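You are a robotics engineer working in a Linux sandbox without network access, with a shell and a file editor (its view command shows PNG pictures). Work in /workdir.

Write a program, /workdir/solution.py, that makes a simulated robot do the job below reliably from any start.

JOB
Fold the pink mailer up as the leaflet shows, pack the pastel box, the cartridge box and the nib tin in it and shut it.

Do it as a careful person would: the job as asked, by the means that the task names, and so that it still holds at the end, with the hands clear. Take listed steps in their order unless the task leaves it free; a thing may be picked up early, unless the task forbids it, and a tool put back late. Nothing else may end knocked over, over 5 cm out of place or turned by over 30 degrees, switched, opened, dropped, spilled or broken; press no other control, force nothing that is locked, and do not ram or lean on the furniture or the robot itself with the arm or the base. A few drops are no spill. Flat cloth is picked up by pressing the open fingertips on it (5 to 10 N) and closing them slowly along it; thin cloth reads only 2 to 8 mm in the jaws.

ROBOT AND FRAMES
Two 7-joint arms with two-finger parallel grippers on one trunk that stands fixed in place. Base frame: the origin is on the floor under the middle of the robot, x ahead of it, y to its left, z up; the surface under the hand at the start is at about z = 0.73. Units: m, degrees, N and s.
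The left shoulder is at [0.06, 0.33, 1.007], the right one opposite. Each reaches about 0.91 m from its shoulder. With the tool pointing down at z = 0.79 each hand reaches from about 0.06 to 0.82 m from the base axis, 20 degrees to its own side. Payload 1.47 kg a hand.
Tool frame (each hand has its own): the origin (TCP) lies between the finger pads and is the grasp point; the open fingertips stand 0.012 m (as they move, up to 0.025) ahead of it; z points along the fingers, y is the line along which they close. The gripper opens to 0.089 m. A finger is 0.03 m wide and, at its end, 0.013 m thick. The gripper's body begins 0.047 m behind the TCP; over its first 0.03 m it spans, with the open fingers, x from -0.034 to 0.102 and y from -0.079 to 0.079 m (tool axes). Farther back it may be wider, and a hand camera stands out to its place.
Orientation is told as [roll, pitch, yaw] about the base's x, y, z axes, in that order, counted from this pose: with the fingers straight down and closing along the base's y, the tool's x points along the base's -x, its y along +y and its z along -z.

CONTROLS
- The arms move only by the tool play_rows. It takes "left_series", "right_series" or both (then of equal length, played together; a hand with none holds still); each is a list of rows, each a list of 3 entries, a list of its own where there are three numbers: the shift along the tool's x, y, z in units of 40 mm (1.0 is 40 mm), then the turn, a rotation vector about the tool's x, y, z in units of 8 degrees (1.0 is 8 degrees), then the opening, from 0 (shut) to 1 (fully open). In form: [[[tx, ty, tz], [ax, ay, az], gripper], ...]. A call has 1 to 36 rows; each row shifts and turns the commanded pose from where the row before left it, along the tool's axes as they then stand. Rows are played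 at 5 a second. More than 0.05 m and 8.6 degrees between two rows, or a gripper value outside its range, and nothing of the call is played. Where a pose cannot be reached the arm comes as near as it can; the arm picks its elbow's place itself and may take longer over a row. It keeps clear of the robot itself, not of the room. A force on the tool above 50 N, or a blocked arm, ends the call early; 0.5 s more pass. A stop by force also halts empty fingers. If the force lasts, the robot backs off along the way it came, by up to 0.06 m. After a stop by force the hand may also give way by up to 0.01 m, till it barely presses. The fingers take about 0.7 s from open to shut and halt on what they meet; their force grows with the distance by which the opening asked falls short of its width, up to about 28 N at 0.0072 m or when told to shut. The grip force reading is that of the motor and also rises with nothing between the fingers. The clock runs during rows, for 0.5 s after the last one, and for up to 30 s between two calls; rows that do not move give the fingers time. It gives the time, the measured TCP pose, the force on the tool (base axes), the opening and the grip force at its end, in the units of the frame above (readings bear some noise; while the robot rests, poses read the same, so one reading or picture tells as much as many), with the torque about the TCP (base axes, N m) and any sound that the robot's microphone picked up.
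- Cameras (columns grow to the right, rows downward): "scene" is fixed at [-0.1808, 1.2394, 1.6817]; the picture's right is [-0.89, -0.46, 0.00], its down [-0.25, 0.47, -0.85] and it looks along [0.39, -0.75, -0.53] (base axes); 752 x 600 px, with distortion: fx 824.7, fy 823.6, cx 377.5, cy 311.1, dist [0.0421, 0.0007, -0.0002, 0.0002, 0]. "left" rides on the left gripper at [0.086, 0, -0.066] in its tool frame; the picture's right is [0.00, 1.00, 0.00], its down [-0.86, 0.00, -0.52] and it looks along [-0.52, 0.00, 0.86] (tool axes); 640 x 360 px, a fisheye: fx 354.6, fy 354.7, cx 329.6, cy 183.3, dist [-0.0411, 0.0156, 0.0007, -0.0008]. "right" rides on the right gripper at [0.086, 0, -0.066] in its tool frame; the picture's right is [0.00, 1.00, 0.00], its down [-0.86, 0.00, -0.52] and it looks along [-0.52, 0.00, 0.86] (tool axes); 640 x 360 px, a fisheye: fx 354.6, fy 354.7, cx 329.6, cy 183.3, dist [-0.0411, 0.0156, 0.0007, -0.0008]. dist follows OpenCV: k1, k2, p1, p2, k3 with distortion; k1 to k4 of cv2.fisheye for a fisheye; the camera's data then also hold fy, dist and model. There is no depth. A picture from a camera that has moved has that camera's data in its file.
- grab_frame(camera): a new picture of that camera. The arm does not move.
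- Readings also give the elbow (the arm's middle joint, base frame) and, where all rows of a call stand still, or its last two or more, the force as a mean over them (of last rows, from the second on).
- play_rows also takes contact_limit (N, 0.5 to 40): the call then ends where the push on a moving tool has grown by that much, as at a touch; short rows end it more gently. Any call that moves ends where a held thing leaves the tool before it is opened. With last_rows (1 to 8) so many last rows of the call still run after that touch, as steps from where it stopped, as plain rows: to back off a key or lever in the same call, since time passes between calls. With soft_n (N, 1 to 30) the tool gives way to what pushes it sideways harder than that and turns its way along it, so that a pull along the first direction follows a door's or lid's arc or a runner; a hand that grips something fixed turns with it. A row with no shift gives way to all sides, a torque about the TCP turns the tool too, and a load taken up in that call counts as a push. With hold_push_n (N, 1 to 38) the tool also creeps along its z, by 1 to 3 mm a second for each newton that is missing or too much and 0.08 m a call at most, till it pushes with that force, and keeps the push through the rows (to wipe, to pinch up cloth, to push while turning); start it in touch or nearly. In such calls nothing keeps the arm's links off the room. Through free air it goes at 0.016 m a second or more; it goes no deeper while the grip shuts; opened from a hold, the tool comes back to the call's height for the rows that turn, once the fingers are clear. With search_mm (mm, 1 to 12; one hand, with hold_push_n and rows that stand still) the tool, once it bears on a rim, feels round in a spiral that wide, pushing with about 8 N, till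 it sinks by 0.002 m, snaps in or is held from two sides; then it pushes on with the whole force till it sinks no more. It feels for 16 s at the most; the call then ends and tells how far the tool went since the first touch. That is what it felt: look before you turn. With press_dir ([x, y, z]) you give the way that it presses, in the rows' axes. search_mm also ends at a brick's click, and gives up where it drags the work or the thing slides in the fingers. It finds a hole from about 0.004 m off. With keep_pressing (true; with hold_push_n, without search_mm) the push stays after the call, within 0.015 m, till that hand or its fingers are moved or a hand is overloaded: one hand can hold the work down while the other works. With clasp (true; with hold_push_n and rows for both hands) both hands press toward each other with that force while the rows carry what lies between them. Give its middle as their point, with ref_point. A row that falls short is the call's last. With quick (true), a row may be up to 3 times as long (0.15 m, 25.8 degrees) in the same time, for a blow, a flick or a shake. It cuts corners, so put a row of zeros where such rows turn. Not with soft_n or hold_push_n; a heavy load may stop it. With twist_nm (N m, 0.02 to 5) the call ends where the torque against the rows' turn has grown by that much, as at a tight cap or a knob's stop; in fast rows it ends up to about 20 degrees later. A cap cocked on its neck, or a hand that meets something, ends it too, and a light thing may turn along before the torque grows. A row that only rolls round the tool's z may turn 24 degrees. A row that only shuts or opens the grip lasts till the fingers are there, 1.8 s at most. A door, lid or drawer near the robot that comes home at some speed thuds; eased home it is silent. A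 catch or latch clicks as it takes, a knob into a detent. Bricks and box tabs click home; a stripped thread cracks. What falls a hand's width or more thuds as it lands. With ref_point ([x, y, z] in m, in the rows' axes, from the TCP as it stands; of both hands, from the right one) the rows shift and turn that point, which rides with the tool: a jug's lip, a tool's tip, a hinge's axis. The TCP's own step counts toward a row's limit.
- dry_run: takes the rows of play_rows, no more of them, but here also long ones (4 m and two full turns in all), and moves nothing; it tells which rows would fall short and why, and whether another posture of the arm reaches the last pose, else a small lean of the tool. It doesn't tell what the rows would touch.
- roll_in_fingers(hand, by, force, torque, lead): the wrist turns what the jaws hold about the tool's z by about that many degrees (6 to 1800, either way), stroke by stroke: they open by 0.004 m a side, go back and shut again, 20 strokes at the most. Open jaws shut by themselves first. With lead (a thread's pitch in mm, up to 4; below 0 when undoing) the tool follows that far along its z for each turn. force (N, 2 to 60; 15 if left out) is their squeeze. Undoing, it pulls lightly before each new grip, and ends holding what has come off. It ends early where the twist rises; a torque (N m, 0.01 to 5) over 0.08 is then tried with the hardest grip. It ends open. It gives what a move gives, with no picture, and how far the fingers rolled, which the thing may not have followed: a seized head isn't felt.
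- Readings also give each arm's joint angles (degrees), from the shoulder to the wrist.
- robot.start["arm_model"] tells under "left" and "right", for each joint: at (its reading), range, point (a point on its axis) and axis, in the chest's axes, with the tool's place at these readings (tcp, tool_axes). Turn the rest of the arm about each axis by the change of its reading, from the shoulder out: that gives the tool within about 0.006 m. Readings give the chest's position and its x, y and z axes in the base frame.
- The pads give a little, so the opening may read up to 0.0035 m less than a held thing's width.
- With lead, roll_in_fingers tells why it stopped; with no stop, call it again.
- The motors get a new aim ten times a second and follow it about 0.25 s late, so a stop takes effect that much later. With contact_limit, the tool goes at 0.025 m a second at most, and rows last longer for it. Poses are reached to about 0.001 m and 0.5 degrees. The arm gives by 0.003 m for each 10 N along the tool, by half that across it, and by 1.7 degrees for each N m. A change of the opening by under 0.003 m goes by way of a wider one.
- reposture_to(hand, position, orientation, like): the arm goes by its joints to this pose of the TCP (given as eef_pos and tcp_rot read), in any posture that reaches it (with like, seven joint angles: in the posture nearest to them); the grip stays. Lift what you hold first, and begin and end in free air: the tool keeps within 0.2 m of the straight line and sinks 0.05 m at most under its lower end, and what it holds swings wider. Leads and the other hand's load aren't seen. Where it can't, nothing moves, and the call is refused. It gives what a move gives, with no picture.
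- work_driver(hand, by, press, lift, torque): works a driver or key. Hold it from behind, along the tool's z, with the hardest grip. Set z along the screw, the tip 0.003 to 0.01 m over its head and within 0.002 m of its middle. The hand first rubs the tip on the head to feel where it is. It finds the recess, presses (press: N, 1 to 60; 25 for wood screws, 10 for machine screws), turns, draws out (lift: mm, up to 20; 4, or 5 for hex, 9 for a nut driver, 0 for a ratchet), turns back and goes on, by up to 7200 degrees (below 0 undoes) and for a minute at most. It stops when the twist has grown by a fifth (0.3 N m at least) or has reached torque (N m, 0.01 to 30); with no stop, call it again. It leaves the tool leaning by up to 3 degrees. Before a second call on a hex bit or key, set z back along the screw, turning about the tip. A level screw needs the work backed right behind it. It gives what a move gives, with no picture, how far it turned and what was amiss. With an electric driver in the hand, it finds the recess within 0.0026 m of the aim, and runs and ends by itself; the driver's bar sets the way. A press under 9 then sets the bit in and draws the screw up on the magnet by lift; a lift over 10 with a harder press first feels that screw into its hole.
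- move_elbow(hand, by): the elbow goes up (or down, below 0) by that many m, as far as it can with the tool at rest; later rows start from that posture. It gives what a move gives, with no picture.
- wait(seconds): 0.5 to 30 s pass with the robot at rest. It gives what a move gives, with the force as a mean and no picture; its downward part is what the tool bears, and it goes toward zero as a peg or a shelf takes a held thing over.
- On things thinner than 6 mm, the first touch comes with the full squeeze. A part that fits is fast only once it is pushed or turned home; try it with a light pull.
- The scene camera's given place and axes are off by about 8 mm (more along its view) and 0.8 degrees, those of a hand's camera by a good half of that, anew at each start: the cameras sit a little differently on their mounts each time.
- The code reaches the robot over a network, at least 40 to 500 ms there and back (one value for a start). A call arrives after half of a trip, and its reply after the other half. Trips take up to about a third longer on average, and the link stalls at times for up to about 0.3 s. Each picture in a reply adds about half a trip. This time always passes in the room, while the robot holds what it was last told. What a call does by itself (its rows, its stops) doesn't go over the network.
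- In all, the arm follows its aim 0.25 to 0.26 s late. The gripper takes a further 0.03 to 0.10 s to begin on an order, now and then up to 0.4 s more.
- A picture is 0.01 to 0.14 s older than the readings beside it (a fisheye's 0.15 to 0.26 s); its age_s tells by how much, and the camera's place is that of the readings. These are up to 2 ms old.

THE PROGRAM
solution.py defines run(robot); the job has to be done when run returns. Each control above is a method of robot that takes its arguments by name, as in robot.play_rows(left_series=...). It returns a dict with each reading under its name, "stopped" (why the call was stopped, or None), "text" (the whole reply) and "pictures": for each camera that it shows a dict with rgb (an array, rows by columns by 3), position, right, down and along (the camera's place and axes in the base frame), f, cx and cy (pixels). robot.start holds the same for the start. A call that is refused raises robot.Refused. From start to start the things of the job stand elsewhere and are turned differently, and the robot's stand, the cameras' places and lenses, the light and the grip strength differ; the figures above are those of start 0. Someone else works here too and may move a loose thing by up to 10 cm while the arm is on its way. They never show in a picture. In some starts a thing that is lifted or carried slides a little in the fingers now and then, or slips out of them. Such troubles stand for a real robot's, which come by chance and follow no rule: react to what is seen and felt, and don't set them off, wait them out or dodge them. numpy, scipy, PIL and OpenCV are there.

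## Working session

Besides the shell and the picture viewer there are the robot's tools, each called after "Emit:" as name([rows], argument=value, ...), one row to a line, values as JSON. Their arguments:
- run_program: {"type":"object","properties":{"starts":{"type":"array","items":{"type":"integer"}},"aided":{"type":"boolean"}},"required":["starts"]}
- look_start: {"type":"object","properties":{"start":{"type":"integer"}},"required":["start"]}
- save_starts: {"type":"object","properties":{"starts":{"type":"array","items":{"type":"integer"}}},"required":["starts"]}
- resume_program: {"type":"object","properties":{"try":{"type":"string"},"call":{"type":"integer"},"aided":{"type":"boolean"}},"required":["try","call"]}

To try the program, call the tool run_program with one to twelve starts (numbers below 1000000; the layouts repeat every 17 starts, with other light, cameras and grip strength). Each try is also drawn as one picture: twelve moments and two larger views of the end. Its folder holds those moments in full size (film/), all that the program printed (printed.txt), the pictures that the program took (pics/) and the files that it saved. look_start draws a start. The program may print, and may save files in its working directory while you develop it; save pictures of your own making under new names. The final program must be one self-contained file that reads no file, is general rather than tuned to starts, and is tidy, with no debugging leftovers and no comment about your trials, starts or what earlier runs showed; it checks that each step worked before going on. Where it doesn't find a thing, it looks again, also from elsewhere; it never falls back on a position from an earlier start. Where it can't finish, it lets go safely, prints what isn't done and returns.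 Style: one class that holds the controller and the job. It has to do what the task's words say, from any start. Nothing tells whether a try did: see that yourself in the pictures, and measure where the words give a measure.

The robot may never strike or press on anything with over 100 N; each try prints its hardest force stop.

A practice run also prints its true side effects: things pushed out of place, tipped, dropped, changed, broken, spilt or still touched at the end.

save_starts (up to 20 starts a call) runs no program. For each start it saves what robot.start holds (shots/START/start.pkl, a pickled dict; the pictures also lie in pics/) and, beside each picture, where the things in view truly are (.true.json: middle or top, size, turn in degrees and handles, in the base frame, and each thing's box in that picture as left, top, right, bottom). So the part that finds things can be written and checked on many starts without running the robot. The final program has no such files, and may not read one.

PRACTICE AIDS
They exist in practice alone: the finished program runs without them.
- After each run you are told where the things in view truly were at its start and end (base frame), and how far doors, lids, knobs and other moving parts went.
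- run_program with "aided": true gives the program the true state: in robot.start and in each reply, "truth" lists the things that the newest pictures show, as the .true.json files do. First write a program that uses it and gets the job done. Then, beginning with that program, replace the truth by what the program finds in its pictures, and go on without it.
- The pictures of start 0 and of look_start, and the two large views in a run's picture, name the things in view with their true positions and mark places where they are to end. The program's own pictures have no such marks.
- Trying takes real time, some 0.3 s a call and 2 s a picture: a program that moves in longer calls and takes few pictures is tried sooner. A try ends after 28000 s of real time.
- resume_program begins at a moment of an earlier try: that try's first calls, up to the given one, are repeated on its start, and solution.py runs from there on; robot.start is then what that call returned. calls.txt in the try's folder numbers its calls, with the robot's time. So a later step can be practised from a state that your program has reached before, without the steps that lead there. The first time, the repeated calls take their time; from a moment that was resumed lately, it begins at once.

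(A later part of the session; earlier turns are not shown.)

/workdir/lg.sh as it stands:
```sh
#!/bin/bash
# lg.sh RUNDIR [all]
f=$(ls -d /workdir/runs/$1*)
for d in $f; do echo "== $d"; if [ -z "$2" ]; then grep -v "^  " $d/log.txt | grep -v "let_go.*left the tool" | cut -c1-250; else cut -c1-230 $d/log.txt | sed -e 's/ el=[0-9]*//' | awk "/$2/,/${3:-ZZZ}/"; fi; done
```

```bash
cd /workdir; ./lg.sh 112_start16 '^  45 ' '^  78 ' | cut -c1-215; cat runs/112_start16/printed.txt | tail -5; sed -n 46,50p runs/112_start16/calls.txt | cut -c1-400
```

```text
== /workdir/runs/112_start16
  45 r t=110 fly:377<push_blank:834 tip=[ -44.1 -123.9   18.6] err=[ 0.9  0.8 -1.4] F=[ 0.4  0.8 -0.5] gap=0.0 q=[4, 33, -5, 105, 4, 42, -50] oF=[-0.8 -0.2  0.1]
!  46 right push_blank:835<place_blank:759 stopped in row 7 (right hand): the force on the tool passed its limit at 50 N (the readings are from after the stop); the commanded pose is now the measured one
  46 r t=112 push_blank:835<place_blank:759 tip=[ -44.3 -124.5    3.3] err=[0. 0. 0.] F=[-0.2  0.9  3.6] gap=0.0 q=[4, 35, -4, 105, 4, 40, -50] oF=[-0.4  0.6  0.3]
  47 r t=114 press:402<push_blank:836 tip=[ -43.8 -126.     3.2] err=[ 0.5 -1.4  0.9] F=[-1.   0.9  4.8] gap=0.0 q=[4, 35, -4, 105, 4, 40, -50] oF=[ 0.2 -0.1 -0.1]
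!  48 right push_blank:838<place_blank:759 stopped in row 26 (right hand): the force on the tool passed its limit at 50 N (the readings are from after the stop); the commanded pose is now the measured one
  48 r t=120 push_blank:838<place_blank:759 tip=[-100.1   -4.4    3.5] err=[0. 0. 0.] F=[ 0.3 -0.5  0.3] gap=0.0 q=[14, 17, -9, 135, 5, 28, -24] oF=[-0.4 -0.5 -0.1]
  49 r t=128 push_blank:840<place_blank:759 tip=[-107.4  133.6    2.8] err=[ 1.8 -2.7  2.5] F=[ 0.7 -4.6  7.5] gap=0.0 q=[30, 6, -9, 153, 2, 21, 21] oF=[-0.2 -0.4  0.8]
  50 r t=130 push_blank:840<place_blank:759 tip=[-109.   147.9   23.5] err=[ 1.2 -0.5 -1.5] F=[-0.2 -0.6 -0.2] gap=0.0 q=[31, 1, -8, 154, 1, 26, 26] oF=[-0.6  0.8 -0.1]
PUSH ('right', 81, np.float64(182.0)) [433.  -79.8  -3.3]
  51 r t=135 fly:377<overlook:587 tip=[  7.6 -40.5 289.6] err=[ 2.4  0.3 -2.6] F=[ 0.1  0.2 -0. ] gap=88.8 q=[20, -9, 8, 116, 1, 73, 118] oF=[0.  0.1 0.1]
SEE 52 r track_blank:767<place_blank:760 [ 530.6 -232.5   40.9] err [ 0.8  0.2 -0.1] q=0.99/0.3 
  53 r t=142 fly:377<push_blank:834 tip=[-155.2  -67.1   18.4] err=[-0.2  0.1 -1.6] F=[-0.8  0.2 -0.6] gap=0.0 q=[18, 10, -25, 143, 9, 28, -56] oF=[-0.2  0.2  0.9]
  54 r t=144 push_blank:835<place_blank:759 tip=[-153.7  -69.1    2.9] err=[ 1.7 -2.6  5.9] F=[-3.5  0.9 15.4] gap=0.0 q=[17, 13, -23, 143, 13, 25, -58] oF=[-0.2 -0.6  0.1]
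  55 r t=146 press:402<push_blank:836 tip=[-153.8  -69.1    3.1] err=[ 1.6 -2.5  3.1] F=[-1.2 -0.8 11. ] gap=0.0 q=[17, 13, -24, 143, 12, 25, -58] oF=[ 0.2 -0.2 -0.1]
!  56 right press:402<push_blank:836 stopped in row 3 (right hand): the force on the tool passed its limit at 50 N (the readings are from after the stop); the commanded pose is now the measured one
  56 r t=147 press:402<push_blank:836 tip=[-154.4  -67.9    3.4] err=[0. 0. 0.] F=[-2.1 -0.   8. ] gap=0.0 q=[17, 13, -24, 143, 12, 26, -58] oF=[ 0.2 -0.4  0.1]
  57 r t=155 push_blank:838<place_blank:759 tip=[-151.6  138.8    2.4] err=[-1.1 -0.4 -1. ] F=[0.  0.  0.1] gap=0.0 q=[33, -5, -13, 167, -4, 18, 26] oF=[-0.5  1.2 -0.7]
  58 r t=163 push_blank:838<place_blank:759 tip=[-20.5 286.4   1.9] err=[-0.2 -1.4 -1.5] F=[-0.1 -0.1 -0.5] gap=0.0 q=[48, 12, 1, 143, 0, 25, 94] oF=[ 0.4 -0.6  0. ]
  59 r t=164 push_blank:840<place_blank:759 tip=[-26.9 291.8  24.6] err=[-1.5 -0.7 -0.4] F=[ 0.6 -0.  -0.4] gap=0.0 q=[48, 8, 1, 144, 0, 28, 94] oF=[0.2 0.5 0. ]
PUSH ('right', 19, np.float64(154.0)) [468.9 -90.2 -45.1]
  60 r t=168 fly:377<overlook:587 tip=[ 62.  -16.1 291. ] err=[-1.7 -1.6 -1.3] F=[ 0.3  0.1 -0.2] gap=88.9 q=[34, 0, -11, 106, 0, 74, 112] oF=[ 0.  -0.   0.1]
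SEE 61 r track_blank:767<place_blank:760 [ 538.9 -240.    44.5] err [ 0.1 -0.1  0.1] q=0.99/0.3 
  62 r t=174 fly:377<push_blank:834 tip=[-155.5  -68.5   19.9] err=[-0.7 -1.2 -0.1] F=[-0.4 -0.4  0.4] gap=0.2 q=[26, 14, -33, 139, 16, 30, -65] oF=[0.1 0.6 0.6]
  63 r t=177 push_blank:835<place_blank:759 tip=[-154.8  -68.3   -0.3] err=[ 0.6 -1.7  2.7] F=[-2.6  3.3 11.2] gap=0.2 q=[23, 18, -30, 139, 20, 27, -68] oF=[-0.1  0.1  0.7]
  64 r t=179 press:402<push_blank:836 tip=[-154.8  -68.2   -0.3] err=[ 0.5 -1.6  0.6] F=[-1.2  2.4  5.9] gap=0.2 q=[23, 18, -30, 139, 20, 27, -68] oF=[-0.2 -0.4  0. ]
  65 r t=187 push_blank:838<place_blank:759 tip=[-128.3  147.4   -0.1] err=[-1.1 -2.6  0.8] F=[-3.3 -5.3 11.1] gap=0.2 q=[48, -2, -28, 163, -4, 19, 22] oF=[-0.3 -0.3 -0.2]
!  66 right push_blank:838<place_blank:759 stopped in row 10 (right hand): the force on the tool passed its limit at 50 N (the readings are from after the stop); the commanded pose is now the measured one
  66 r t=190 push_blank:838<place_blank:759 tip=[-102.1  191.1    3.2] err=[0. 0. 0.] F=[-2.6  0.8  9.7] gap=0.2 q=[52, -1, -23, 161, -1, 20, 39] oF=[ 0.  -1.4 -0.4]
!  67 right push_blank:840<place_blank:759 stopped in row 10 (right hand): the force on the tool passed its limit at 50 N (the readings are from after the stop); the commanded pose is now the measured one
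  67 r t=192 push_blank:840<place_blank:759 tip=[-80.7 214.    3.2] err=[0. 0. 0.] F=[-0.1 -1.1  5.3] gap=0.2 q=[55, 2, -20, 158, 2, 20, 49] oF=[-0.6 -0.3 -0.4]
PUSH ('right', 21, np.float64(154.0)) [ 489.  -104.6  -27.5]
  68 r t=196 fly:377<overlook:587 tip=[ 44.5 -30.9 291.9] err=[ 2.8 -0.  -0.3] F=[ 0.4 -0.1  0.1] gap=88.7 q=[39, 2, -18, 104, 0, 74, 111] oF=[-0.1  0.1 -0.1]
SEE 69 r track_blank:767<place_blank:760 [495.6 -87.   14.3] err [ 0.2  0.8 -0.6] q=0.99/0.2 
  70 r t=203 fly:377<push_blank:834 tip=[183.1  64.1  19.9] err=[-0.9 -1.3 -0.1] F=[-0.3 -0.1 -0.5] gap=0.0 q=[20, 60, 18, 59, -18, 63, -156] oF=[-0.3  0.9  0.7]
  71 r t=206 push_blank:835<place_blank:759 tip=[184.1  65.4  -0.2] err=[0.9 0.2 2.8] F=[-0.2  0.3  3.6] gap=0.0 q=[21, 62, 18, 59, -18, 61, -156] oF=[ 0.1 -0.1  0. ]
  72 r t=207 press:402<push_blank:836 tip=[184.1  65.4  -0.3] err=[0.9 0.2 3.6] F=[-1.1 -0.5  5.1] gap=0.0 q=[21, 62, 18, 58, -18, 62, -156] oF=[ 0.1 -0.  -0.1]
!  73 right push_blank:838<place_blank:759 stopped in row 24 (right hand): the force on the tool passed its limit at 50 N (the readings are from after the stop); the commanded pose is now the measured one
  73 r t=213 push_blank:838<place_blank:759 tip=[160.2 -65.9   4.4] err=[0. 0. 0.] F=[-0.5 -1.2  1.2] gap=0.0 q=[11, 49, 12, 81, -12, 51, -142] oF=[-1.2  0.4  0. ]
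  74 r t=222 push_blank:840<place_blank:759 tip=[  31.1 -128.7    3.4] err=[-0.4  0.4  0.8] F=[-0.1  1.3  0.4] gap=0.0 q=[8, 27, 6, 119, -6, 34, -115] oF=[-0.7 -1.3 -0.2]
  75 r t=230 push_blank:840<place_blank:759 tip=[ -97.4 -191.8    3. ] err=[-0.4  0.3  2.3] F=[-0.3 -0.4  4.5] gap=0.0 q=[6, 10, 0, 146, -1, 24, -94] oF=[-0.1  1.4 -0.4]
  76 r t=234 push_blank:840<place_blank:759 tip=[-147.4 -216.1   29. ] err=[-0.3  0.6  4. ] F=[ 0.3 -0.3 -0.3] gap=0.0 q=[4, -1, -4, 154, -1, 27, -86] oF=[0.3 0.5 0. ]
PUSH ('right', 72, np.float64(154.0)) [ 361.3 -146.3  -93.7]
  77 r t=239 fly:377<overlook:587 tip=[ 86.9  55.3 294.7] err=[-3.   0.4  2.5] F=[-0.2  0.   0.2] gap=88.8 q=[-23, -27, 31, 127, 14, 77, 92] oF=[0.1 0.1 0. ]
SEE 78 r track_blank:767<place_blank:760 [ 453.9 -242.2  -78.4] err [ -38.1   54.8 -111.6] q=0.24/0.8 
  79 l t=245 fly:377<circle:523 tip=[-369.6  -51.1  300.7] err=[ 0.4 -0.3  0.9] F=[ 0.5 -0.   0.2] gap=88.3 q=[29, -26, 8, 129, 4, 77, -144] oF=[-0.1  0.1 -0.1]
  80 r t=250 fly:377<circle:523 tip=[ -29.1 -120.2  303.2] err=[-2.2  0.9  3.2] F=[ 0.3 -0.1 -0.3] gap=88.8 q=[39, -39, -14, 137, -9, 82, -151] oF=[ 0.2 -0.2  0.1]
  83 l t=256 fly:377<circle:523 tip=[-335.   116.9  299.3] err=[ 0.8  1.3 -0.5] F=[-0.1 -0.1  0.1] gap=88.3 q=[1, 3, 26, 101, -1, 76, 117] oF=[-0.1 -0.   0. ]
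  84 r t=260 fly:377<circle:523 tip=[  5.3  46.5 301.2] err=[-1.8  1.   1.2] F=[ 0.   0.1 -0.2] gap=88.8 q=[-6, -6, 17, 111, 2, 75, 100] oF=[-0.2 -0.2 -0. ]
  87 l t=265 fly:377<circle:523 tip=[-322.   184.2  299.1] err=[-0.2 -0.1 -0.7] F=[ 0.  -0.1 -0.3] gap=88.3 q=[-6, 18, 35, 85, -11, 80, 30] oF=[ 0.  -0.1  0.2]
  88 r t=268 fly:377<circle:523 tip=[ 19.1 114.7 302. ] err=[-2.1  0.5  2. ] F=[-0.   0.2  0.2] gap=88.8 q=[-5, 8, 17, 95, -3, 78, 12] oF=[-0.  -0.   0.1]
SEE 90 r calibrate:541<track_blank:769 [ 514.2 -272.5   32.7] err [-0.8 -0.  -0.4] q=0.99/0.3 
  91 l t=279 fly:377<make_way:593 tip=[280.6 654.3 278.7] err=[-2.4  1.3 -1.1] F=[-0.   0.6  0.2] gap=88.3 q=[-31, -25, 12, 132, 5, 73, 68] oF=[-0.   0.1  0. ]
  92 r t=283 fly:377<push_blank:834 tip=[ -44.6 -124.1   22.8] err=[0.6 0.8 2.8] F=[-0.1 -0.1  0.5] gap=0.0 q=[-16, 21, 8, 124, -6, 35, -37] oF=[ 0.1  0.2 -0.4]
  93 r t=285 push_blank:835<place_blank:759 tip=[ -44.9 -123.6    1.2] err=[1.  0.8 4.2] F=[-0.2 -0.3  0. ] gap=0.0 q=[-18, 24, 10, 124, -8, 32, -35] oF=[ 0.1  0.1 -0.7]
  94 r t=287 press:402<push_blank:836 tip=[ -44.7 -123.7   -0.1] err=[1.1 0.6 5.3] F=[-0.   0.9  3.5] gap=0.0 q=[-18, 24, 10, 124, -8, 32, -35] oF=[0.2 0.1 0.1]
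  95 r t=288 press:402<push_blank:836 tip=[ -44.7 -123.7   -0.1] err=[1.1 0.6 6.3] F=[-2.4  2.1  6.4] gap=0.0 q=[-18, 24, 10, 124, -8, 32, -35] oF=[ 0.1 -0.  -0.1]
  96 r t=297 push_blank:838<place_blank:759 tip=[-110.1   60.4    1.6] err=[ 1.9 -1.4  8. ] F=[ 1.5 -4.5  9.9] gap=0.0 q=[-4, 2, 12, 158, -3, 20, 13] oF=[ 0.  -0.1 -0.2]
  97 r t=301 push_blank:838<place_blank:759 tip=[-105.4  151.4    2.6] err=[ 0.8 -0.9  9. ] F=[-1.3 -5.1 17.8] gap=0.0 q=[6, -1, 19, 162, -1, 19, 43] oF=[ 0.5 -0.1  0.3]
  98 r t=303 push_blank:840<place_blank:759 tip=[-110.9  148.    28.9] err=[-0.6 -0.1  3.9] F=[1.1 0.2 0.1] gap=0.0 q=[6, -8, 19, 162, 5, 26, 37] oF=[-1.2  0.  -0.5]
PUSH ('right', 81, np.float64(182.0)) [ 420.  -109.8  -17.8]
  99 r t=307 fly:377<overlook:587 tip=[ 25.9 -34.  293.3] err=[-1.6  2.8  1. ] F=[0.  0.5 0.2] gap=88.9 q=[-8, -14, 30, 118, 7, 74, 109] oF=[ 0.1  0.3 -0.1]
SEE 100 r track_blank:767<place_blank:760 [ 454.3 -116.6    4.5] err [ 0.4  0.7 -0.4] q=0.99/0.2 
  101 r t=313 fly:377<push_blank:834 tip=[-155.9  -68.4   23.7] err=[-1.  -1.1  3.7] F=[ 0.7  0.8 -0.2] gap=0.0 q=[13, -12, 18, 167, 9, 25, 18] oF=[-0.1  0.  -0.3]
!  102 right push_blank:835<place_blank:759 stopped in row 7 (right hand): the force on the tool passed its limit at 50 N (the readings are from after the stop); the commanded pose is now the measured one
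  102 r t=315 push_blank:835<place_blank:759 tip=[-155.   -67.3    3.4] err=[0. 0. 0.] F=[0.1 0.4 1.6] gap=0.0 q=[12, -6, 19, 167, 6, 19, 19] oF=[ 0.3 -0.6 -0.5]
!  103 right press:402<push_blank:836 stopped in row 4 (right hand): the force on the tool passed its limit at 50 N (the readings are from after the stop); the commanded pose is now the measured one
  103 r t=317 press:402<push_blank:836 tip=[-154.6  -67.4    3.5] err=[0. 0. 0.] F=[-2.3 -1.8 10.1] gap=0.0 q=[12, -6, 19, 167, 6, 19, 19] oF=[0.  0.3 0. ]
  104 r t=323 push_blank:838<place_blank:759 tip=[-150.8   82.     3.1] err=[ 0.5  0.6 -0.4] F=[-0.1 -0.3 -0.6] gap=0.0 q=[22, 8, 26, 150, -10, 23, 82] oF=[-0.1 -0.3  0.6]
  105 r t=325 push_blank:840<place_blank:759 tip=[-157.9   80.3   24.4] err=[-0.5  0.4 -0.6] F=[ 0.4 -0.6 -0.4] gap=0.0 q=[21, 3, 29, 151, -3, 26, 78] oF=[0.2 0.4 0.4]
PUSH ('right', 21, np.float64(62.0)) [452.4 -55.2 -24.5]
  106 r t=329 fly:377<overlook:587 tip=[ 36.5 -30.1 290.6] err=[-0.9  2.8 -1.8] F=[ 0.2 -0.1  0. ] gap=89.1 q=[6, -1, 24, 108, 0, 74, 119] oF=[-0.1  0.1 -0. ]
SEE 107 r track_blank:767<place_blank:760 [ 455.4 -112.6    5.9] err [-0.2  0.5 -0.2] q=0.99/0.2 
  108 r t=334 fly:377<push_blank:834 tip=[155.4  67.1  20.4] err=[ 0.5 -0.1  0.4] F=[-0.4 -0.3  0.4] gap=0.0 q=[10, 45, 25, 88, -23, 52, 36] oF=[-0.4  0.6  0.5]
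  109 r t=337 push_blank:835<place_blank:759 tip=[155.5  67.4   0.1] err=[1.4 0.6 3.1] F=[-0.7  0.5  4.5] gap=0.0 q=[10, 47, 24, 88, -23, 49, 37] oF=[ 0.2 -0.2 -0.1]
  110 r t=338 press:402<push_blank:836 tip=[155.5  67.4   0.1] err=[1.4 0.6 3.7] F=[-0.2 -0.2  4.6] gap=0.0 q=[10, 47, 24, 88, -23, 49, 37] oF=[-0.1 -0.1  0. ]
  111 r t=340 press:402<push_blank:836 tip=[155.5  67.4  -0. ] err=[1.4 0.6 4.1] F=[-1.  -1.2  6.2] gap=0.0 q=[10, 47, 24, 88, -23, 49, 37] oF=[ 0.1 -0.1  0.2]
!  112 right push_blank:838<place_blank:759 stopped in row 14 (right hand): the force on the tool passed its limit at 50 N (the readings are from after the stop); the commanded pose is now the measured one
  112 r t=343 push_blank:838<place_blank:759 tip=[136.6   7.3   3.7] err=[0. 0. 0.] F=[ 0.8  0.1 -0.4] gap=0.0 q=[4, 40, 23, 101, -21, 43, 45] oF=[ 0.  -0.5 -0.4]
  113 r t=351 push_blank:840<place_blank:759 tip=[  69.3 -116.    21.9] err=[-2.1 -2.9 -3.1] F=[-0.4  0.2  0. ] gap=0.0 q=[-5, 22, 18, 124, -12, 35, 59] oF=[-0.5 -0.1 -0.5]
PUSH ('right', 14, np.float64(82.0)) [ 382.9 -173.1  -38.5]
  114 r t=355 fly:377<overlook:587 tip=[ 57.3 -22.6 291.4] err=[ 1.3 -1.2 -0.8] F=[-0.5 -0.2 -0.1] gap=88.7 q=[-12, -24, 24, 127, 10, 75, 97] oF=[ 0.2  0.1 -0.2]
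SEE 115 r track_blank:767<place_blank:760 [ 455.5 -155.2   11.1] err [ 0.4  0.7 -0. ] q=0.99/0.2 
  116 r t=361 fly:377<push_blank:834 tip=[-155.6  -66.9   17.8] err=[-0.7  0.3 -2.2] F=[-0.4  0.1 -0.2] gap=0.0 q=[11, -13, 8, 170, 5, 23, 2] oF=[-0.2  0.5 -0.1]
  117 r t=363 push_blank:835<place_blank:759 tip=[-155.3  -68.4   -0.1] err=[ 0.5 -1.2  2.9] F=[-3.9 -0.6 16.1] gap=0.0 q=[10, -7, 8, 170, 4, 18, 3] oF=[ 0.2 -0.4 -0.5]
  118 r t=365 press:402<push_blank:836 tip=[-155.3  -68.4   -0.1] err=[ 0.5 -1.2 -0.1] F=[-2.2 -0.1  6.6] gap=0.0 q=[10, -7, 8, 170, 4, 18, 3] oF=[-0.3  0.   0.1]
!  119 right push_blank:838<place_blank:759 stopped in row 4 (right hand): the force on the tool passed its limit at 50 N (the readings are from after the stop); the commanded pose is now the measured one
  119 r t=366 push_blank:838<place_blank:759 tip=[-150.1  -64.1    0.2] err=[0. 0. 0.] F=[-0.5 -0.2  0.3] gap=0.0 q=[10, -6, 8, 169, 3, 18, 4] oF=[-0.2  0.9  0. ]
!  120 right push_blank:840<place_blank:759 stopped in row 17 (right hand): the force on the tool passed its limit at 50 N (the readings are from after the stop); the commanded pose is now the measured one
  120 r t=371 push_blank:840<place_blank:759 tip=[-150.    -5.4    3.4] err=[0. 0. 0.] F=[ 0.5 -0.8  0.8] gap=0.0 q=[14, -5, 16, 166, 5, 19, 28] oF=[-0.3  0.3 -0.5]
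PUSH ('right', 19, np.float64(82.0)) [434.5 -69.3 -34.7]
  121 r t=375 fly:377<overlook:587 tip=[ 52.7 -24.  291.8] err=[ 1.5  1.  -0.4] F=[0.5 0.4 0.2] gap=88.7 q=[-4, -5, 30, 111, 3, 74, 115] oF=[-0.2 -0.1  0. ]
SEE 122 r track_blank:767<place_blank:760 [ 454.4 -128.     4.5] err [-0.7  0.2 -0.2] q=1.00/0.2 
  123 r t=380 fly:377<push_blank:834 tip=[155.3  66.6  19.5] err=[ 0.4 -0.5 -0.5] F=[0.  0.1 0.8] gap=0.2 q=[4, 45, 29, 91, -26, 51, 38] oF=[-0.4  0.4  0.2]
  124 r t=382 push_blank:835<place_blank:759 tip=[155.9  66.5  -0. ] err=[ 1.7 -0.3  3. ] F=[ 0.6 -0.3  5.2] gap=0.2 q=[5, 47, 28, 91, -27, 49, 39] oF=[-0.5 -0.7 -0.9]
!  125 right push_blank:838<place_blank:759 stopped in row 31 (right hand): the force on the tool passed its limit at 50 N (the readings are from after the stop); the commanded pose is now the measured one
  125 r t=390 push_blank:838<place_blank:759 tip=[ 82.6 -92.    3.6] err=[0. 0. 0.] F=[ 0.4 -0.9  2.1] gap=0.2 q=[-9, 27, 22, 122, -18, 34, 60] oF=[0.2 0.9 0.5]
  126 r t=392 push_blank:840<place_blank:759 tip=[  70.7 -113.6   23.2] err=[-0.7 -0.6 -1.8] F=[ 0.1 -0.4  1. ] gap=0.2 q=[-11, 22, 22, 125, -14, 35, 61] oF=[-0.1  0.2 -0.4]
PUSH ('right', 14, np.float64(82.0)) [ 380.5 -186.7  -39.8]
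< truncated lines 100-223 >
...F=[-0.1  0.   0.1]
  257 r t=793 press:402<push_blank:836 tip=[155.5 -52.4  20.1] err=[ 0.2 15.  11.1] F=[-5.5 14.6 13.5] gap=0.1 q=[-2, 27, 4, 116, -5, 34, 31] oF=[-0.   0.2 -0. ]
  258 r t=795 press:402<push_blank:836 tip=[155.  -54.5  20.8] err=[-0.1 13.   8.8] F=[-4.7 13.2 10.6] gap=0.1 q=[-2, 27, 4, 116, -5, 35, 31] oF=[ 0.2 -0.1  0. ]
  259 r t=796 press:402<push_blank:836 tip=[155.  -55.9  20.8] err=[-0.  11.7  7. ] F=[-3.4 11.1  8.3] gap=0.1 q=[-2, 27, 4, 116, -5, 36, 31] oF=[-0.2  0.1 -0.3]
  260 r t=805 push_blank:838<place_blank:759 tip=[-3.5 31.3 15.5] err=[ 0.4 -0.   1.7] F=[-0.1 -0.6  0.3] gap=0.1 q=[14, 18, 7, 130, -5, 31, 57] oF=[ 0.   0.6 -0.7]
  261 r t=806 push_blank:838<place_blank:759 tip=[-11.9  37.2  15.3] err=[0.8 0.1 1.5] F=[0.3 0.1 0. ] gap=0.1 q=[15, 18, 7, 131, -5, 31, 59] oF=[0.1 0.3 1.1]
  262 r t=808 push_blank:840<place_blank:759 tip=[-8. 33. 25.] err=[ 0.1  0.1 -0. ] F=[-0.2 -0.  -0.1] gap=0.1 q=[14, 17, 7, 131, -4, 32, 58] oF=[-0.6  0.  -0.5]
PUSH ('right', 28, np.float64(182.0)) [395.9 -27.3 -32.8]
  263 r t=812 fly:377<make_way:593 tip=[ 222.7 -335.7  282.6] err=[1.3 0.7 2.4] F=[-0.  -0.4  0.2] gap=89.1 q=[-8, -24, -7, 131, -3, 73, 77] oF=[ 0.1 -0.1 -0.3]
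  264 l t=815 fly:377<overlook:587 tip=[-50.1 125.6 294.4] err=[-1.4  1.   2.2] F=[ 0.2 -0.   0.3] gap=88.8 q=[29, -10, 3, 117, 1, 74, 121] oF=[ 0.3 -0.1 -0. ]
SEE 265 l track_blank:767<place_blank:760 [ 475.8 -200.6  -27.6] err [ 0.3 -0.4 -0.5] q=0.99/0.3 
  266 l t=820 fly:377<make_way:593 tip=[-360.   524.7  280.6] err=[-1.   0.7  0.6] F=[-0.5  0.6 -0.2] gap=88.8 q=[14, -27, -26, 131, -12, 74, 84] oF=[ 0.   0.1 -0. ]
  267 r t=824 fly:377<push_blank:834 tip=[158.1 -55.9  33.2] err=[ 1.9 11.1 13.2] F=[-8.8  6.3 19. ] gap=0.1 q=[4, 24, -3, 118, 0, 35, 28] oF=[-0.4  0.5  1.7]
  268 r t=826 push_blank:835<place_blank:759 tip=[156.8 -49.4  19.8] err=[ 1.  17.9 22.8] F=[-15.9  11.4  33.7] gap=0.1 q=[4, 26, -2, 118, 0, 32, 28] oF=[-0.8  0.6  0.6]
  269 r t=828 press:402<push_blank:836 tip=[156.6 -49.3  19.8] err=[ 0.9 17.9 19.8] F=[-13.6  11.7  28.8] gap=0.1 q=[4, 26, -2, 118, 0, 32, 28] oF=[ 0.1 -0.4  0.2]
  270 r t=830 press:402<push_blank:836 tip=[156.4 -49.3  20.1] err=[ 0.7 17.9 17.1] F=[-9.3 14.4 22.5] gap=0.1 q=[4, 26, -2, 118, 0, 32, 27] oF=[-0.   0.  -0.2]
  271 r t=831 press:402<push_blank:836 tip=[155.9 -50.1  20.1] err=[ 0.4 17.1 14.1] F=[-6.6 15.1 16.7] gap=0.1 q=[4, 26, -2, 118, 0, 33, 27] oF=[-0.1 -0.3 -0. ]
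  272 r t=833 press:402<push_blank:836 tip=[155.8 -51.3  20.3] err=[ 0.5 16.  11.3] F=[-5.8 14.9 14.4] gap=0.1 q=[4, 26, -2, 118, 0, 33, 27] oF=[0.  0.2 0.1]
  273 r t=835 press:402<push_blank:836 tip=[155.2 -53.4  21.1] err=[ 0.1 14.   9.1] F=[-4.7 13.1 10.4] gap=0.1 q=[3, 26, -2, 118, 0, 34, 27] oF=[-0.   0.1  0.1]
  274 r t=836 press:402<push_blank:836 tip=[155.2 -55.2  21.5] err=[ 0.3 12.3  7.7] F=[-3.8 11.5  8. ] gap=0.1 q=[3, 26, -2, 117, 0, 35, 27] oF=[-0.   0.1 -0. ]
  275 r t=843 push_blank:838<place_blank:759 tip=[-15.3 -95.7  14.7] err=[0.7 1.1 0.9] F=[-0.5 -0.4  0. ] gap=0.1 q=[14, 4, -6, 152, 1, 24, 68] oF=[ 0.5 -0.1 -0.1]
  276 r t=845 push_blank:840<place_blank:759 tip=[ -13.2 -101.5   25.4] err=[0.8 0.7 0.4] F=[-0.3  0.2  0.6] gap=0.1 q=[14, 2, -6, 152, 0, 26, 68] oF=[ 0.1 -0.4  0.2]
PUSH ('right', 34, np.float64(82.0)) [ 397.7 -124.4  -61.1]
  277 r t=849 fly:377<overlook:587 tip=[ 78.7   6.8 293.8] err=[-0.1  1.3  1.6] F=[-0.3  0.4  0.1] gap=88.8 q=[12, -14, 8, 120, 2, 74, 108] oF=[-0.   0.2  0.3]
SEE 278 r track_blank:767<place_blank:760 [ 471.8 -207.8  -28.1] err [ 0.4 -1.1 -0.1] q=0.99/0.2 
  279 r t=854 fly:377<push_blank:834 tip=[157.3 -56.1  33.5] err=[ 1.2 11.  13.5] F=[-7.4  7.9 18. ] gap=0.1 q=[3, 24, -3, 119, 0, 35, 28] oF=[ 0.1 -0.4 -0.3]
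  280 r t=857 push_blank:835<place_blank:759 tip=[156.7 -49.2  19.5] err=[ 1.  18.1 22.5] F=[-15.6  10.3  34.1] gap=0.1 q=[4, 26, -3, 119, 0, 32, 28] oF=[ 0.   0.4 -0.3]
  281 r t=858 press:402<push_blank:836 tip=[156.5 -49.   19.7] err=[ 0.8 18.3 19.7] F=[-12.2  12.4  28.5] gap=0.1 q=[4, 25, -3, 119, 0, 32, 28] oF=[-0.2 -0.3  0.1]
  282 r t=860 press:402<push_blank:836 tip=[156.3 -49.1  19.9] err=[ 0.7 18.1 16.9] F=[-10.4  14.5  22.8] gap=0.1 q=[3, 25, -2, 119, 0, 32, 27] oF=[0.1 0.3 0.1]
  283 r t=862 press:402<push_blank:836 tip=[156.2 -49.5  20. ] err=[ 0.7 17.8 14. ] F=[-9.5 14.4 19.8] gap=0.1 q=[3, 25, -2, 119, 0, 32, 27] oF=[ 0.  -0.3  0.1]
  284 r t=864 press:402<push_blank:836 tip=[155.7 -50.8  20.4] err=[ 0.3 16.6 11.4] F=[-6.1 15.2 14.4] gap=0.1 q=[3, 25, -2, 119, 0, 33, 27] oF=[ 0.3  0.1 -0.2]
  285 r t=865 press:402<push_blank:836 tip=[155.5 -52.8  20.7] err=[ 0.3 14.6  8.7] F=[-5.4 13.4 10.9] gap=0.1 q=[3, 25, -2, 119, 0, 34, 27] oF=[ 0.3 -0.1  0. ]
  286 r t=867 press:402<push_blank:836 tip=[155.  -55.2  21.2] err=[ 0.  12.4  7.2] F=[-3.9 12.4  8.2] gap=0.1 q=[3, 25, -3, 118, 0, 35, 26] oF=[-0.2  0.2  0. ]
  287 r t=875 push_blank:838<place_blank:759 tip=[-40.  -93.1  14.3] err=[0.5 0.2 0.3] F=[ 0.2 -0.4  0.5] gap=0.1 q=[15, 0, -5, 156, 0, 23, 77] oF=[ 0.9 -0.6  0.1]
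  288 r t=880 push_blank:838<place_blank:759 tip=[-154.6  -50.6   13.6] err=[-0.2  1.7 -0.4] F=[-0.8  0.   0. ] gap=0.1 q=[23, -7, 9, 165, 2, 21, 121] oF=[ 0.4  0.5 -0.3]
  289 r t=882 push_blank:840<place_blank:759 tip=[-154.2  -56.    25.2] err=[1.2 1.7 0.2] F=[-0.   0.2  0.4] gap=0.1 q=[23, -11, 9, 166, 3, 24, 119] oF=[-0.3  0.3 -0.2]
PUSH ('right', 34, np.float64(154.0)) [371.8 -37.4 -91.1]
  290 r t=886 fly:377<overlook:587 tip=[ 88.6  51.1 293.2] err=[-1.4  0.3  1. ] F=[0.1 0.2 0.2] gap=88.8 q=[23, -13, 6, 119, 1, 73, 118] oF=[-0.1 -0.   0. ]
SEE 291 r track_blank:767<place_blank:760 [ 459.1 -152.6 -138.5] err [ -36.4   50.1 -110.1] q=0.31/0.7 
  292 l t=892 fly:377<circle:523 tip=[ -77.2 -283.6  302.3] err=[ 0.3 -1.5  2.3] F=[0.  0.1 0.2] gap=88.8 q=[98, -40, -43, 128, -26, 84, -115] oF=[0.  0.1 0. ]
  293 r t=896 fly:377<circle:523 tip=[154.  -21.7 299.6] err=[-0.5 -1.5 -0.4] F=[ 0.2  0.2 -0.2] gap=88.8 q=[69, -50, -33, 137, -25, 88, -133] oF=[-0.  -0.1  0. ]
  296 l t=902 fly:377<circle:523 tip=[-205.4 -170.7  300.5] err=[-0.6 -1.3  0.5] F=[-0.2  0.3  0.2] gap=88.8 q=[57, 3, -31, 102, 1, 76, 115] oF=[ 0.3 -0.1 -0.2]
  297 r t=907 fly:377<circle:523 tip=[ 26.5  92.3 300.4] err=[-0.8 -0.2  0.4] F=[-0.4  0.2  0. ] gap=88.8 q=[21, -6, -9, 111, -1, 75, 103] oF=[-0.1 -0.1 -0. ]
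  300 l t=912 fly:377<circle:523 tip=[-258.2 -123.1  300.6] err=[-1.1 -0.1  0.6] F=[-0.2  0.2 -0. ] gap=88.8 q=[48, 17, -31, 85, 9, 80, 18] oF=[0.1 0.1 0. ]
  301 r t=915 fly:377<circle:523 tip=[-25.4 137.8 301.5] err=[-0.4 -1.2  1.5] F=[-0.   0.1  0.1] gap=88.8 q=[19, 8, -9, 95, 1, 77, 9] oF=[ 0.1  0.1 -0.1]
SEE 303 r calibrate:541<track_blank:769 [ 462.9 -215.2  -28.4] err [-0.4 -0.4 -0.2] q=0.99/0.3 
  304 l t=926 fly:377<make_way:593 tip=[-364.7  537.1  281.1] err=[-2.2 -0.3  1.1] F=[-0.3  0.5 -0.1] gap=88.8 q=[28, -31, -36, 131, -18, 76, 91] oF=[-0.1  0.1 -0.1]
  305 r t=930 fly:377<push_blank:834 tip=[231.8  -4.2  51.7] err=[-1.6 23.1 31.7] F=[-18.2  14.   39.3] gap=0.0 q=[-2, 35, 2, 97, -1, 46, -152] oF=[ 0.8 -0.2 -0.7]
!  306 right push_blank:835<place_blank:759 stopped in row 2 (right hand): the force on the tool passed its limit at 53 N (the readings are from after the stop); the commanded pose is now the measured one
  306 r t=931 push_blank:835<place_blank:759 tip=[229.4  -0.7  51.3] err=[0. 0. 0.] F=[-6.3  0.8  5.6] gap=0.0 q=[-1, 34, 2, 97, -1, 46, -152] oF=[ 0.1 -0.  -1.1]
  307 r t=939 push_blank:838<place_blank:759 tip=[ 41.6 -77.5  49.7] err=[ 2.4 -2.  -1.6] F=[ 0.  -0.1  0.3] gap=0.0 q=[4, 4, 0, 142, 0, 33, -116] oF=[ 0.6 -0.1  0.3]
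  308 r t=944 push_blank:838<place_blank:759 tip=[-91.9 -67.2  49.5] err=[ 2.1 -0.5 -1.8] F=[-0.1 -0.5 -0.7] gap=0.0 q=[11, -13, 8, 162, 4, 31, -81] oF=[ 0.2 -0.6  0.9]
  309 r t=949 push_blank:840<place_blank:759 tip=[-84.5 -99.3  23.4] err=[ 1.9 -1.1 -1.6] F=[0.2 0.9 0. ] gap=0.0 q=[9, -10, 5, 166, 3, 24, -86] oF=[ 0.9 -1.1  0.5]
PUSH ('right', 100, np.float64(182.0)) [338.1 -34.3 -82.4]
  310 r t=954 fly:377<overlook:587 tip=[ 93.2  38.7 290.3] err=[ 4.   1.7 -1.9] F=[-0.3  0.   0.2] gap=88.7 q=[-33, -32, 52, 122, 25, 80, 100] oF=[ 0.2  0.1 -0.1]
SEE 311 r track_blank:767<place_blank:760 [ 459.3 -217.1  -28.6] err [ 0.3 -0.3 -0.2] q=0.99/0.3 
  312 r t=960 fly:377<push_blank:834 tip=[157.5  64.8  17.3] err=[ 2.6 -2.5 -2.7] F=[0.1 0.  0.5] gap=0.1 q=[-29, 46, 46, 100, -41, 52, -117] oF=[0.3 0.1 0.2]
  313 r t=962 push_blank:835<place_blank:759 tip=[157.4  64.3  -0. ] err=[ 3.2 -2.4  3. ] F=[-4.  -3.7 10.4] gap=0.1 q=[-28, 48, 44, 100, -42, 50, -116] oF=[ 0.1 -0.3 -0.8]
  314 r t=964 press:402<push_blank:836 tip=[157.4  64.3  -0. ] err=[ 3.2 -2.4  1.2] F=[-2.5 -2.4  5.9] gap=0.1 q=[-28, 48, 44, 100, -42, 50, -116] oF=[0.1 0.4 0.1]
!  315 right push_blank:838<place_blank:759 stopped in row 32 (right hand): the force on the tool passed its limit at 50 N (the readings are from after the stop); the commanded pose is now the measured one
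  315 r t=971 push_blank:838<place_blank:759 tip=[ 23.1 -58.5   3.8] err=[0. 0. 0.] F=[0.1 0.4 1.9] gap=0.1 q=[-48, 18, 51, 144, -31, 28, -88] oF=[ 0.4  1.2 -0.1]
!  316 right push_blank:840<place_blank:759 stopped in row 15 (right hand): the force on the tool passed its limit at 50 N (the readings are from after the stop); the commanded pose is now the measured one
  316 r t=975 push_blank:840<place_blank:759 tip=[-20.8 -72.2   3.1] err=[0. 0. 0.] F=[-1.3 -1.2  9.8] gap=0.1 q=[-51, 10, 57, 153, -22, 23, -83] oF=[ 0.5 -0.2  0.2]
PUSH ('right', 6, np.float64(154.0)) [ 292.1 -145.9  -72.2]
  317 r t=980 fly:377<overlook:587 tip=[ 85.7  22.4 291.4] err=[-0.   0.2 -0.8] F=[-0.1 -0.3  0.1] gap=88.7 q=[-75, -83, 44, 131, 51, 117, 52] oF=[-0.1 -0.3  0. ]
SEE 318 r track_blank:767<place_blank:760 [ 403.3 -162.7 -133.5] err [ -35.9   50.1 -110.3] q=0.33/0.6 
  319 l t=986 fly:377<circle:523 tip=[-147.1 -240.7  299.7] err=[ 0.4  0.1 -0.3] F=[-0.1  0.3  0.3] gap=88.8 q=[115, -52, -51, 126, -38, 92, -104] oF=[-0.1 -0.1 -0. ]
  320 r t=991 fly:377<circle:523 tip=[106.4   0.2 299.4] err=[ 0.   0.1 -0.6] F=[-0.   0.1  0.1] gap=88.7 q=[0, -40, 13, 138, 8, 81, -171] oF=[-0.2 -0.1  0. ]
  323 l t=997 fly:377<circle:523 tip=[-264.3 -117.9  299.3] err=[ 0.1 -0.4 -0.7] F=[0.1 0.2 0.1] gap=88.8 q=[72, 4, -47, 102, 3, 76, 115] oF=[-0.2 -0.   0.1]
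  324 r t=1002 fly:377<circle:523 tip=[-12.1 123.  300. ] err=[-1.6 -0.3  0. ] F=[-0.1  0.  -0.1] gap=88.7 q=[-74, -26, 71, 110, 25, 80, 82] oF=[-0.  -0.1  0.1]
  327 l t=1006 fly:377<circle:523 tip=[-312.9  -66.3  300.6] err=[-0.3  0.4  0.6] F=[ 0.1 -0.   0.1] gap=88.8 q=[56, 19, -41, 85, 13, 81, 15] oF=[-0.1 -0.1  0.1]
  328 r t=1009 fly:377<circle:523 tip=[-58.8 173.6 300.3] err=[-0.2 -0.6  0.3] F=[-0.2  0.2 -0.2] gap=88.7 q=[-111, -17, 112, 95, 16, 79, -1] oF=[-0.2 -0.3  0.1]
SEE 330 r calibrate:541<track_blank:769 [ 412.7 -223.8  -23.6] err [-0.4 -0.  -0.3] q=0.99/0.3 
  331 r t=1019 fly:377<make_way:593 tip=[  70.8 -195.1  280.4] err=[-0.2 -1.1  0.4] F=[ 0.  -0.9 -0.4] gap=88.7 q=[-138, 38, 135, 130, -26, 80, 98] oF=[ 0.2 -0.3 -0.1]
  332 l t=1024 fly:377<push_blank:834 tip=[-156.5  -67.2   19.6] err=[-1.6 -0.1 -0.4] F=[ 0.5 -0.7 -0.4] gap=0.0 q=[89, 38, -19, 100, 16, 46, 38] oF=[ 0.1  0.4 -0.8]
  333 l t=1026 push_blank:835<place_blank:759 tip=[-156.   -68.2   -0.1] err=[-0.5 -1.6  2.9] F=[-0.3 -0.3  4.7] gap=0.0 q=[88, 40, -18, 100, 17, 43, 37] oF=[-0.5  0.7 -0.1]
  334 l t=1028 press:402<push_blank:836 tip=[-156.1  -68.2   -0.1] err=[-0.6 -1.5  3.4] F=[-1.4  0.1  4.8] gap=0.0 q=[88, 40, -18, 100, 17, 43, 37] oF=[0.1 0.1 0.1]
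  335 l t=1029 press:402<push_blank:836 tip=[-156.   -68.2   -0.1] err=[-0.5 -1.6  3.9] F=[-1.8  0.7  6.6] gap=0.0 q=[88, 40, -18, 100, 17, 43, 37] oF=[-0.1  0.   0.2]
  336 l t=1037 push_blank:838<place_blank:759 tip=[-151.   132.7    2.9] err=[ 0.5 -2.9  6.9] F=[-2.9 -3.8 20.2] gap=0.0 q=[69, 20, -14, 131, 10, 29, -19] oF=[0.6 0.1 0.9]
  337 l t=1039 push_blank:838<place_blank:759 tip=[-146.1  149.3    2.9] err=[ 0.6 -3.6  6.9] F=[-1.4 -3.1 14.8] gap=0.0 q=[67, 20, -14, 132, 10, 29, -24] oF=[ 0.4  0.3 -0.3]
  338 l t=1041 push_blank:840<place_blank:759 tip=[-150.6  149.8   30.4] err=[ 1.6 -2.6  5.4] F=[-0.4 -0.4 -0.5] gap=0.0 q=[68, 15, -15, 133, 7, 32, -22] oF=[-0.5 -0.2 -0.5]
PUSH ('left', 19, np.float64(82.0)) [ 444.3 -141.2  -69.4]
  339 l t=1046 fly:377<make_way:593 tip=[-548.5  157.3  285.5] err=[ 1.8 -2.4  5.4] F=[-0.4  0.1  0. ] gap=88.9 q=[19, -29, -28, 130, -14, 76, 87] oF=[-0.  -0.1 -0. ]
  340 r t=1049 fly:377<overlook:587 tip=[ 83.9  17.4 290.4] err=[-0.4  0.1 -1.8] F=[-0.4  0.3  0. ] gap=88.7 q=[-119, 9, 137, 113, -6, 74, 110] oF=[-0.2 -0.   0.1]
SEE 341 r track_blank:767<place_blank:760 [ 480.9 -118.5  -39.4] err [ 0.3 -0.3 -0.2] q=0.99/0.2 
  342 r t=1055 fly:377<push_blank:834 tip=[156.4  64.5  18.3] err=[ 1.5 -2.6 -1.7] F=[ 0.3 -0.  -0.1] gap=0.0 q=[-141, -44, 151, 93, 26, 50, -141] oF=[-0.2 -0.  -0.3]
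  343 r t=1058 push_blank:835<place_blank:759 tip=[155.4  64.4  -0.1] err=[ 1.  -2.   2.9] F=[-0.9 -1.6  4.6] gap=0.0 q=[-142, -46, 153, 93, 26, 48, -141] oF=[-0.1  0.3 -0.4]
  344 r t=1059 press:402<push_blank:836 tip=[155.4  64.4  -0.1] err=[ 1.  -2.   3.4] F=[-1.3 -1.1  6.5] gap=0.0 q=[-142, -46, 153, 93, 26, 48, -141] oF=[-0.  -0.   0.4]
!  345 right push_blank:838<place_blank:759 stopped in row 29 (right hand): the force on the tool passed its limit at 50 N (the readings are from after the stop); the commanded pose is now the measured one
  345 r t=1066 push_blank:838<place_blank:759 tip=[ 53.6 -62.1   3.7] err=[0. 0. 0.] F=[ 0.1 -0.2  0.3] gap=0.0 q=[-120, -23, 139, 134, 30, 31, -112] oF=[0.2 0.1 0.5]
!  346 right push_blank:840<place_blank:759 stopped in row 24 (right hand): the force on the tool passed its limit at 50 N (the readings are from after the stop); the commanded pose is now the measured one
  346 r t=1071 push_blank:840<place_blank:759 tip=[-23.4 -99.4   3. ] err=[0. 0. 0.] F=[-0.5 -0.7  6.8] gap=0.0 q=[-100, -14, 128, 148, 26, 25, -84] oF=[ 0.1 -0.3 -0.4]
PUSH ('right', 8, np.float64(154.0)) [327.6 -17.  -96.7]
  347 r t=1076 fly:377<overlook:587 tip=[ 89.4  59.2 291.9] err=[ 0.1 -0.4 -0.3] F=[-0.2  0.4 -0.1] gap=88.7 q=[-115, 21, 154, 124, -10, 75, 133] oF=[ 0.2  0.  -0. ]
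SEE 348 r track_blank:767<place_blank:760 [ 414.6 -151.1  -32.9] err [ 0.3 -0.6 -0.1] q=0.98/0.2 
!  Traceback (most recent call last):
  File "/workdir/dev.py", line 90, in go
    S[s.stage](); s.stage+=1; s.mark('after '+S[s.stage-1].__name__)
    ~~~~~~~~~~^^
  File "/workdir/job.py", line 1228, in prepare
    self.place_blank()
    ~~~~~~~~~~~~~~~~^^
  File "/workdir/job.py", line 761, in place_blank
    raise RuntimeError('the blank did not come to the front of the table')
RuntimeError: the blank did not come to the front of the table

FAILED prepare RuntimeError('the blank did not come to the front of the table')
46 112.4 s play_rows
47 113.9 s play_rows
48 120.0 s play_rows
49 128.1 s play_rows
50 130.5 s play_rows
```

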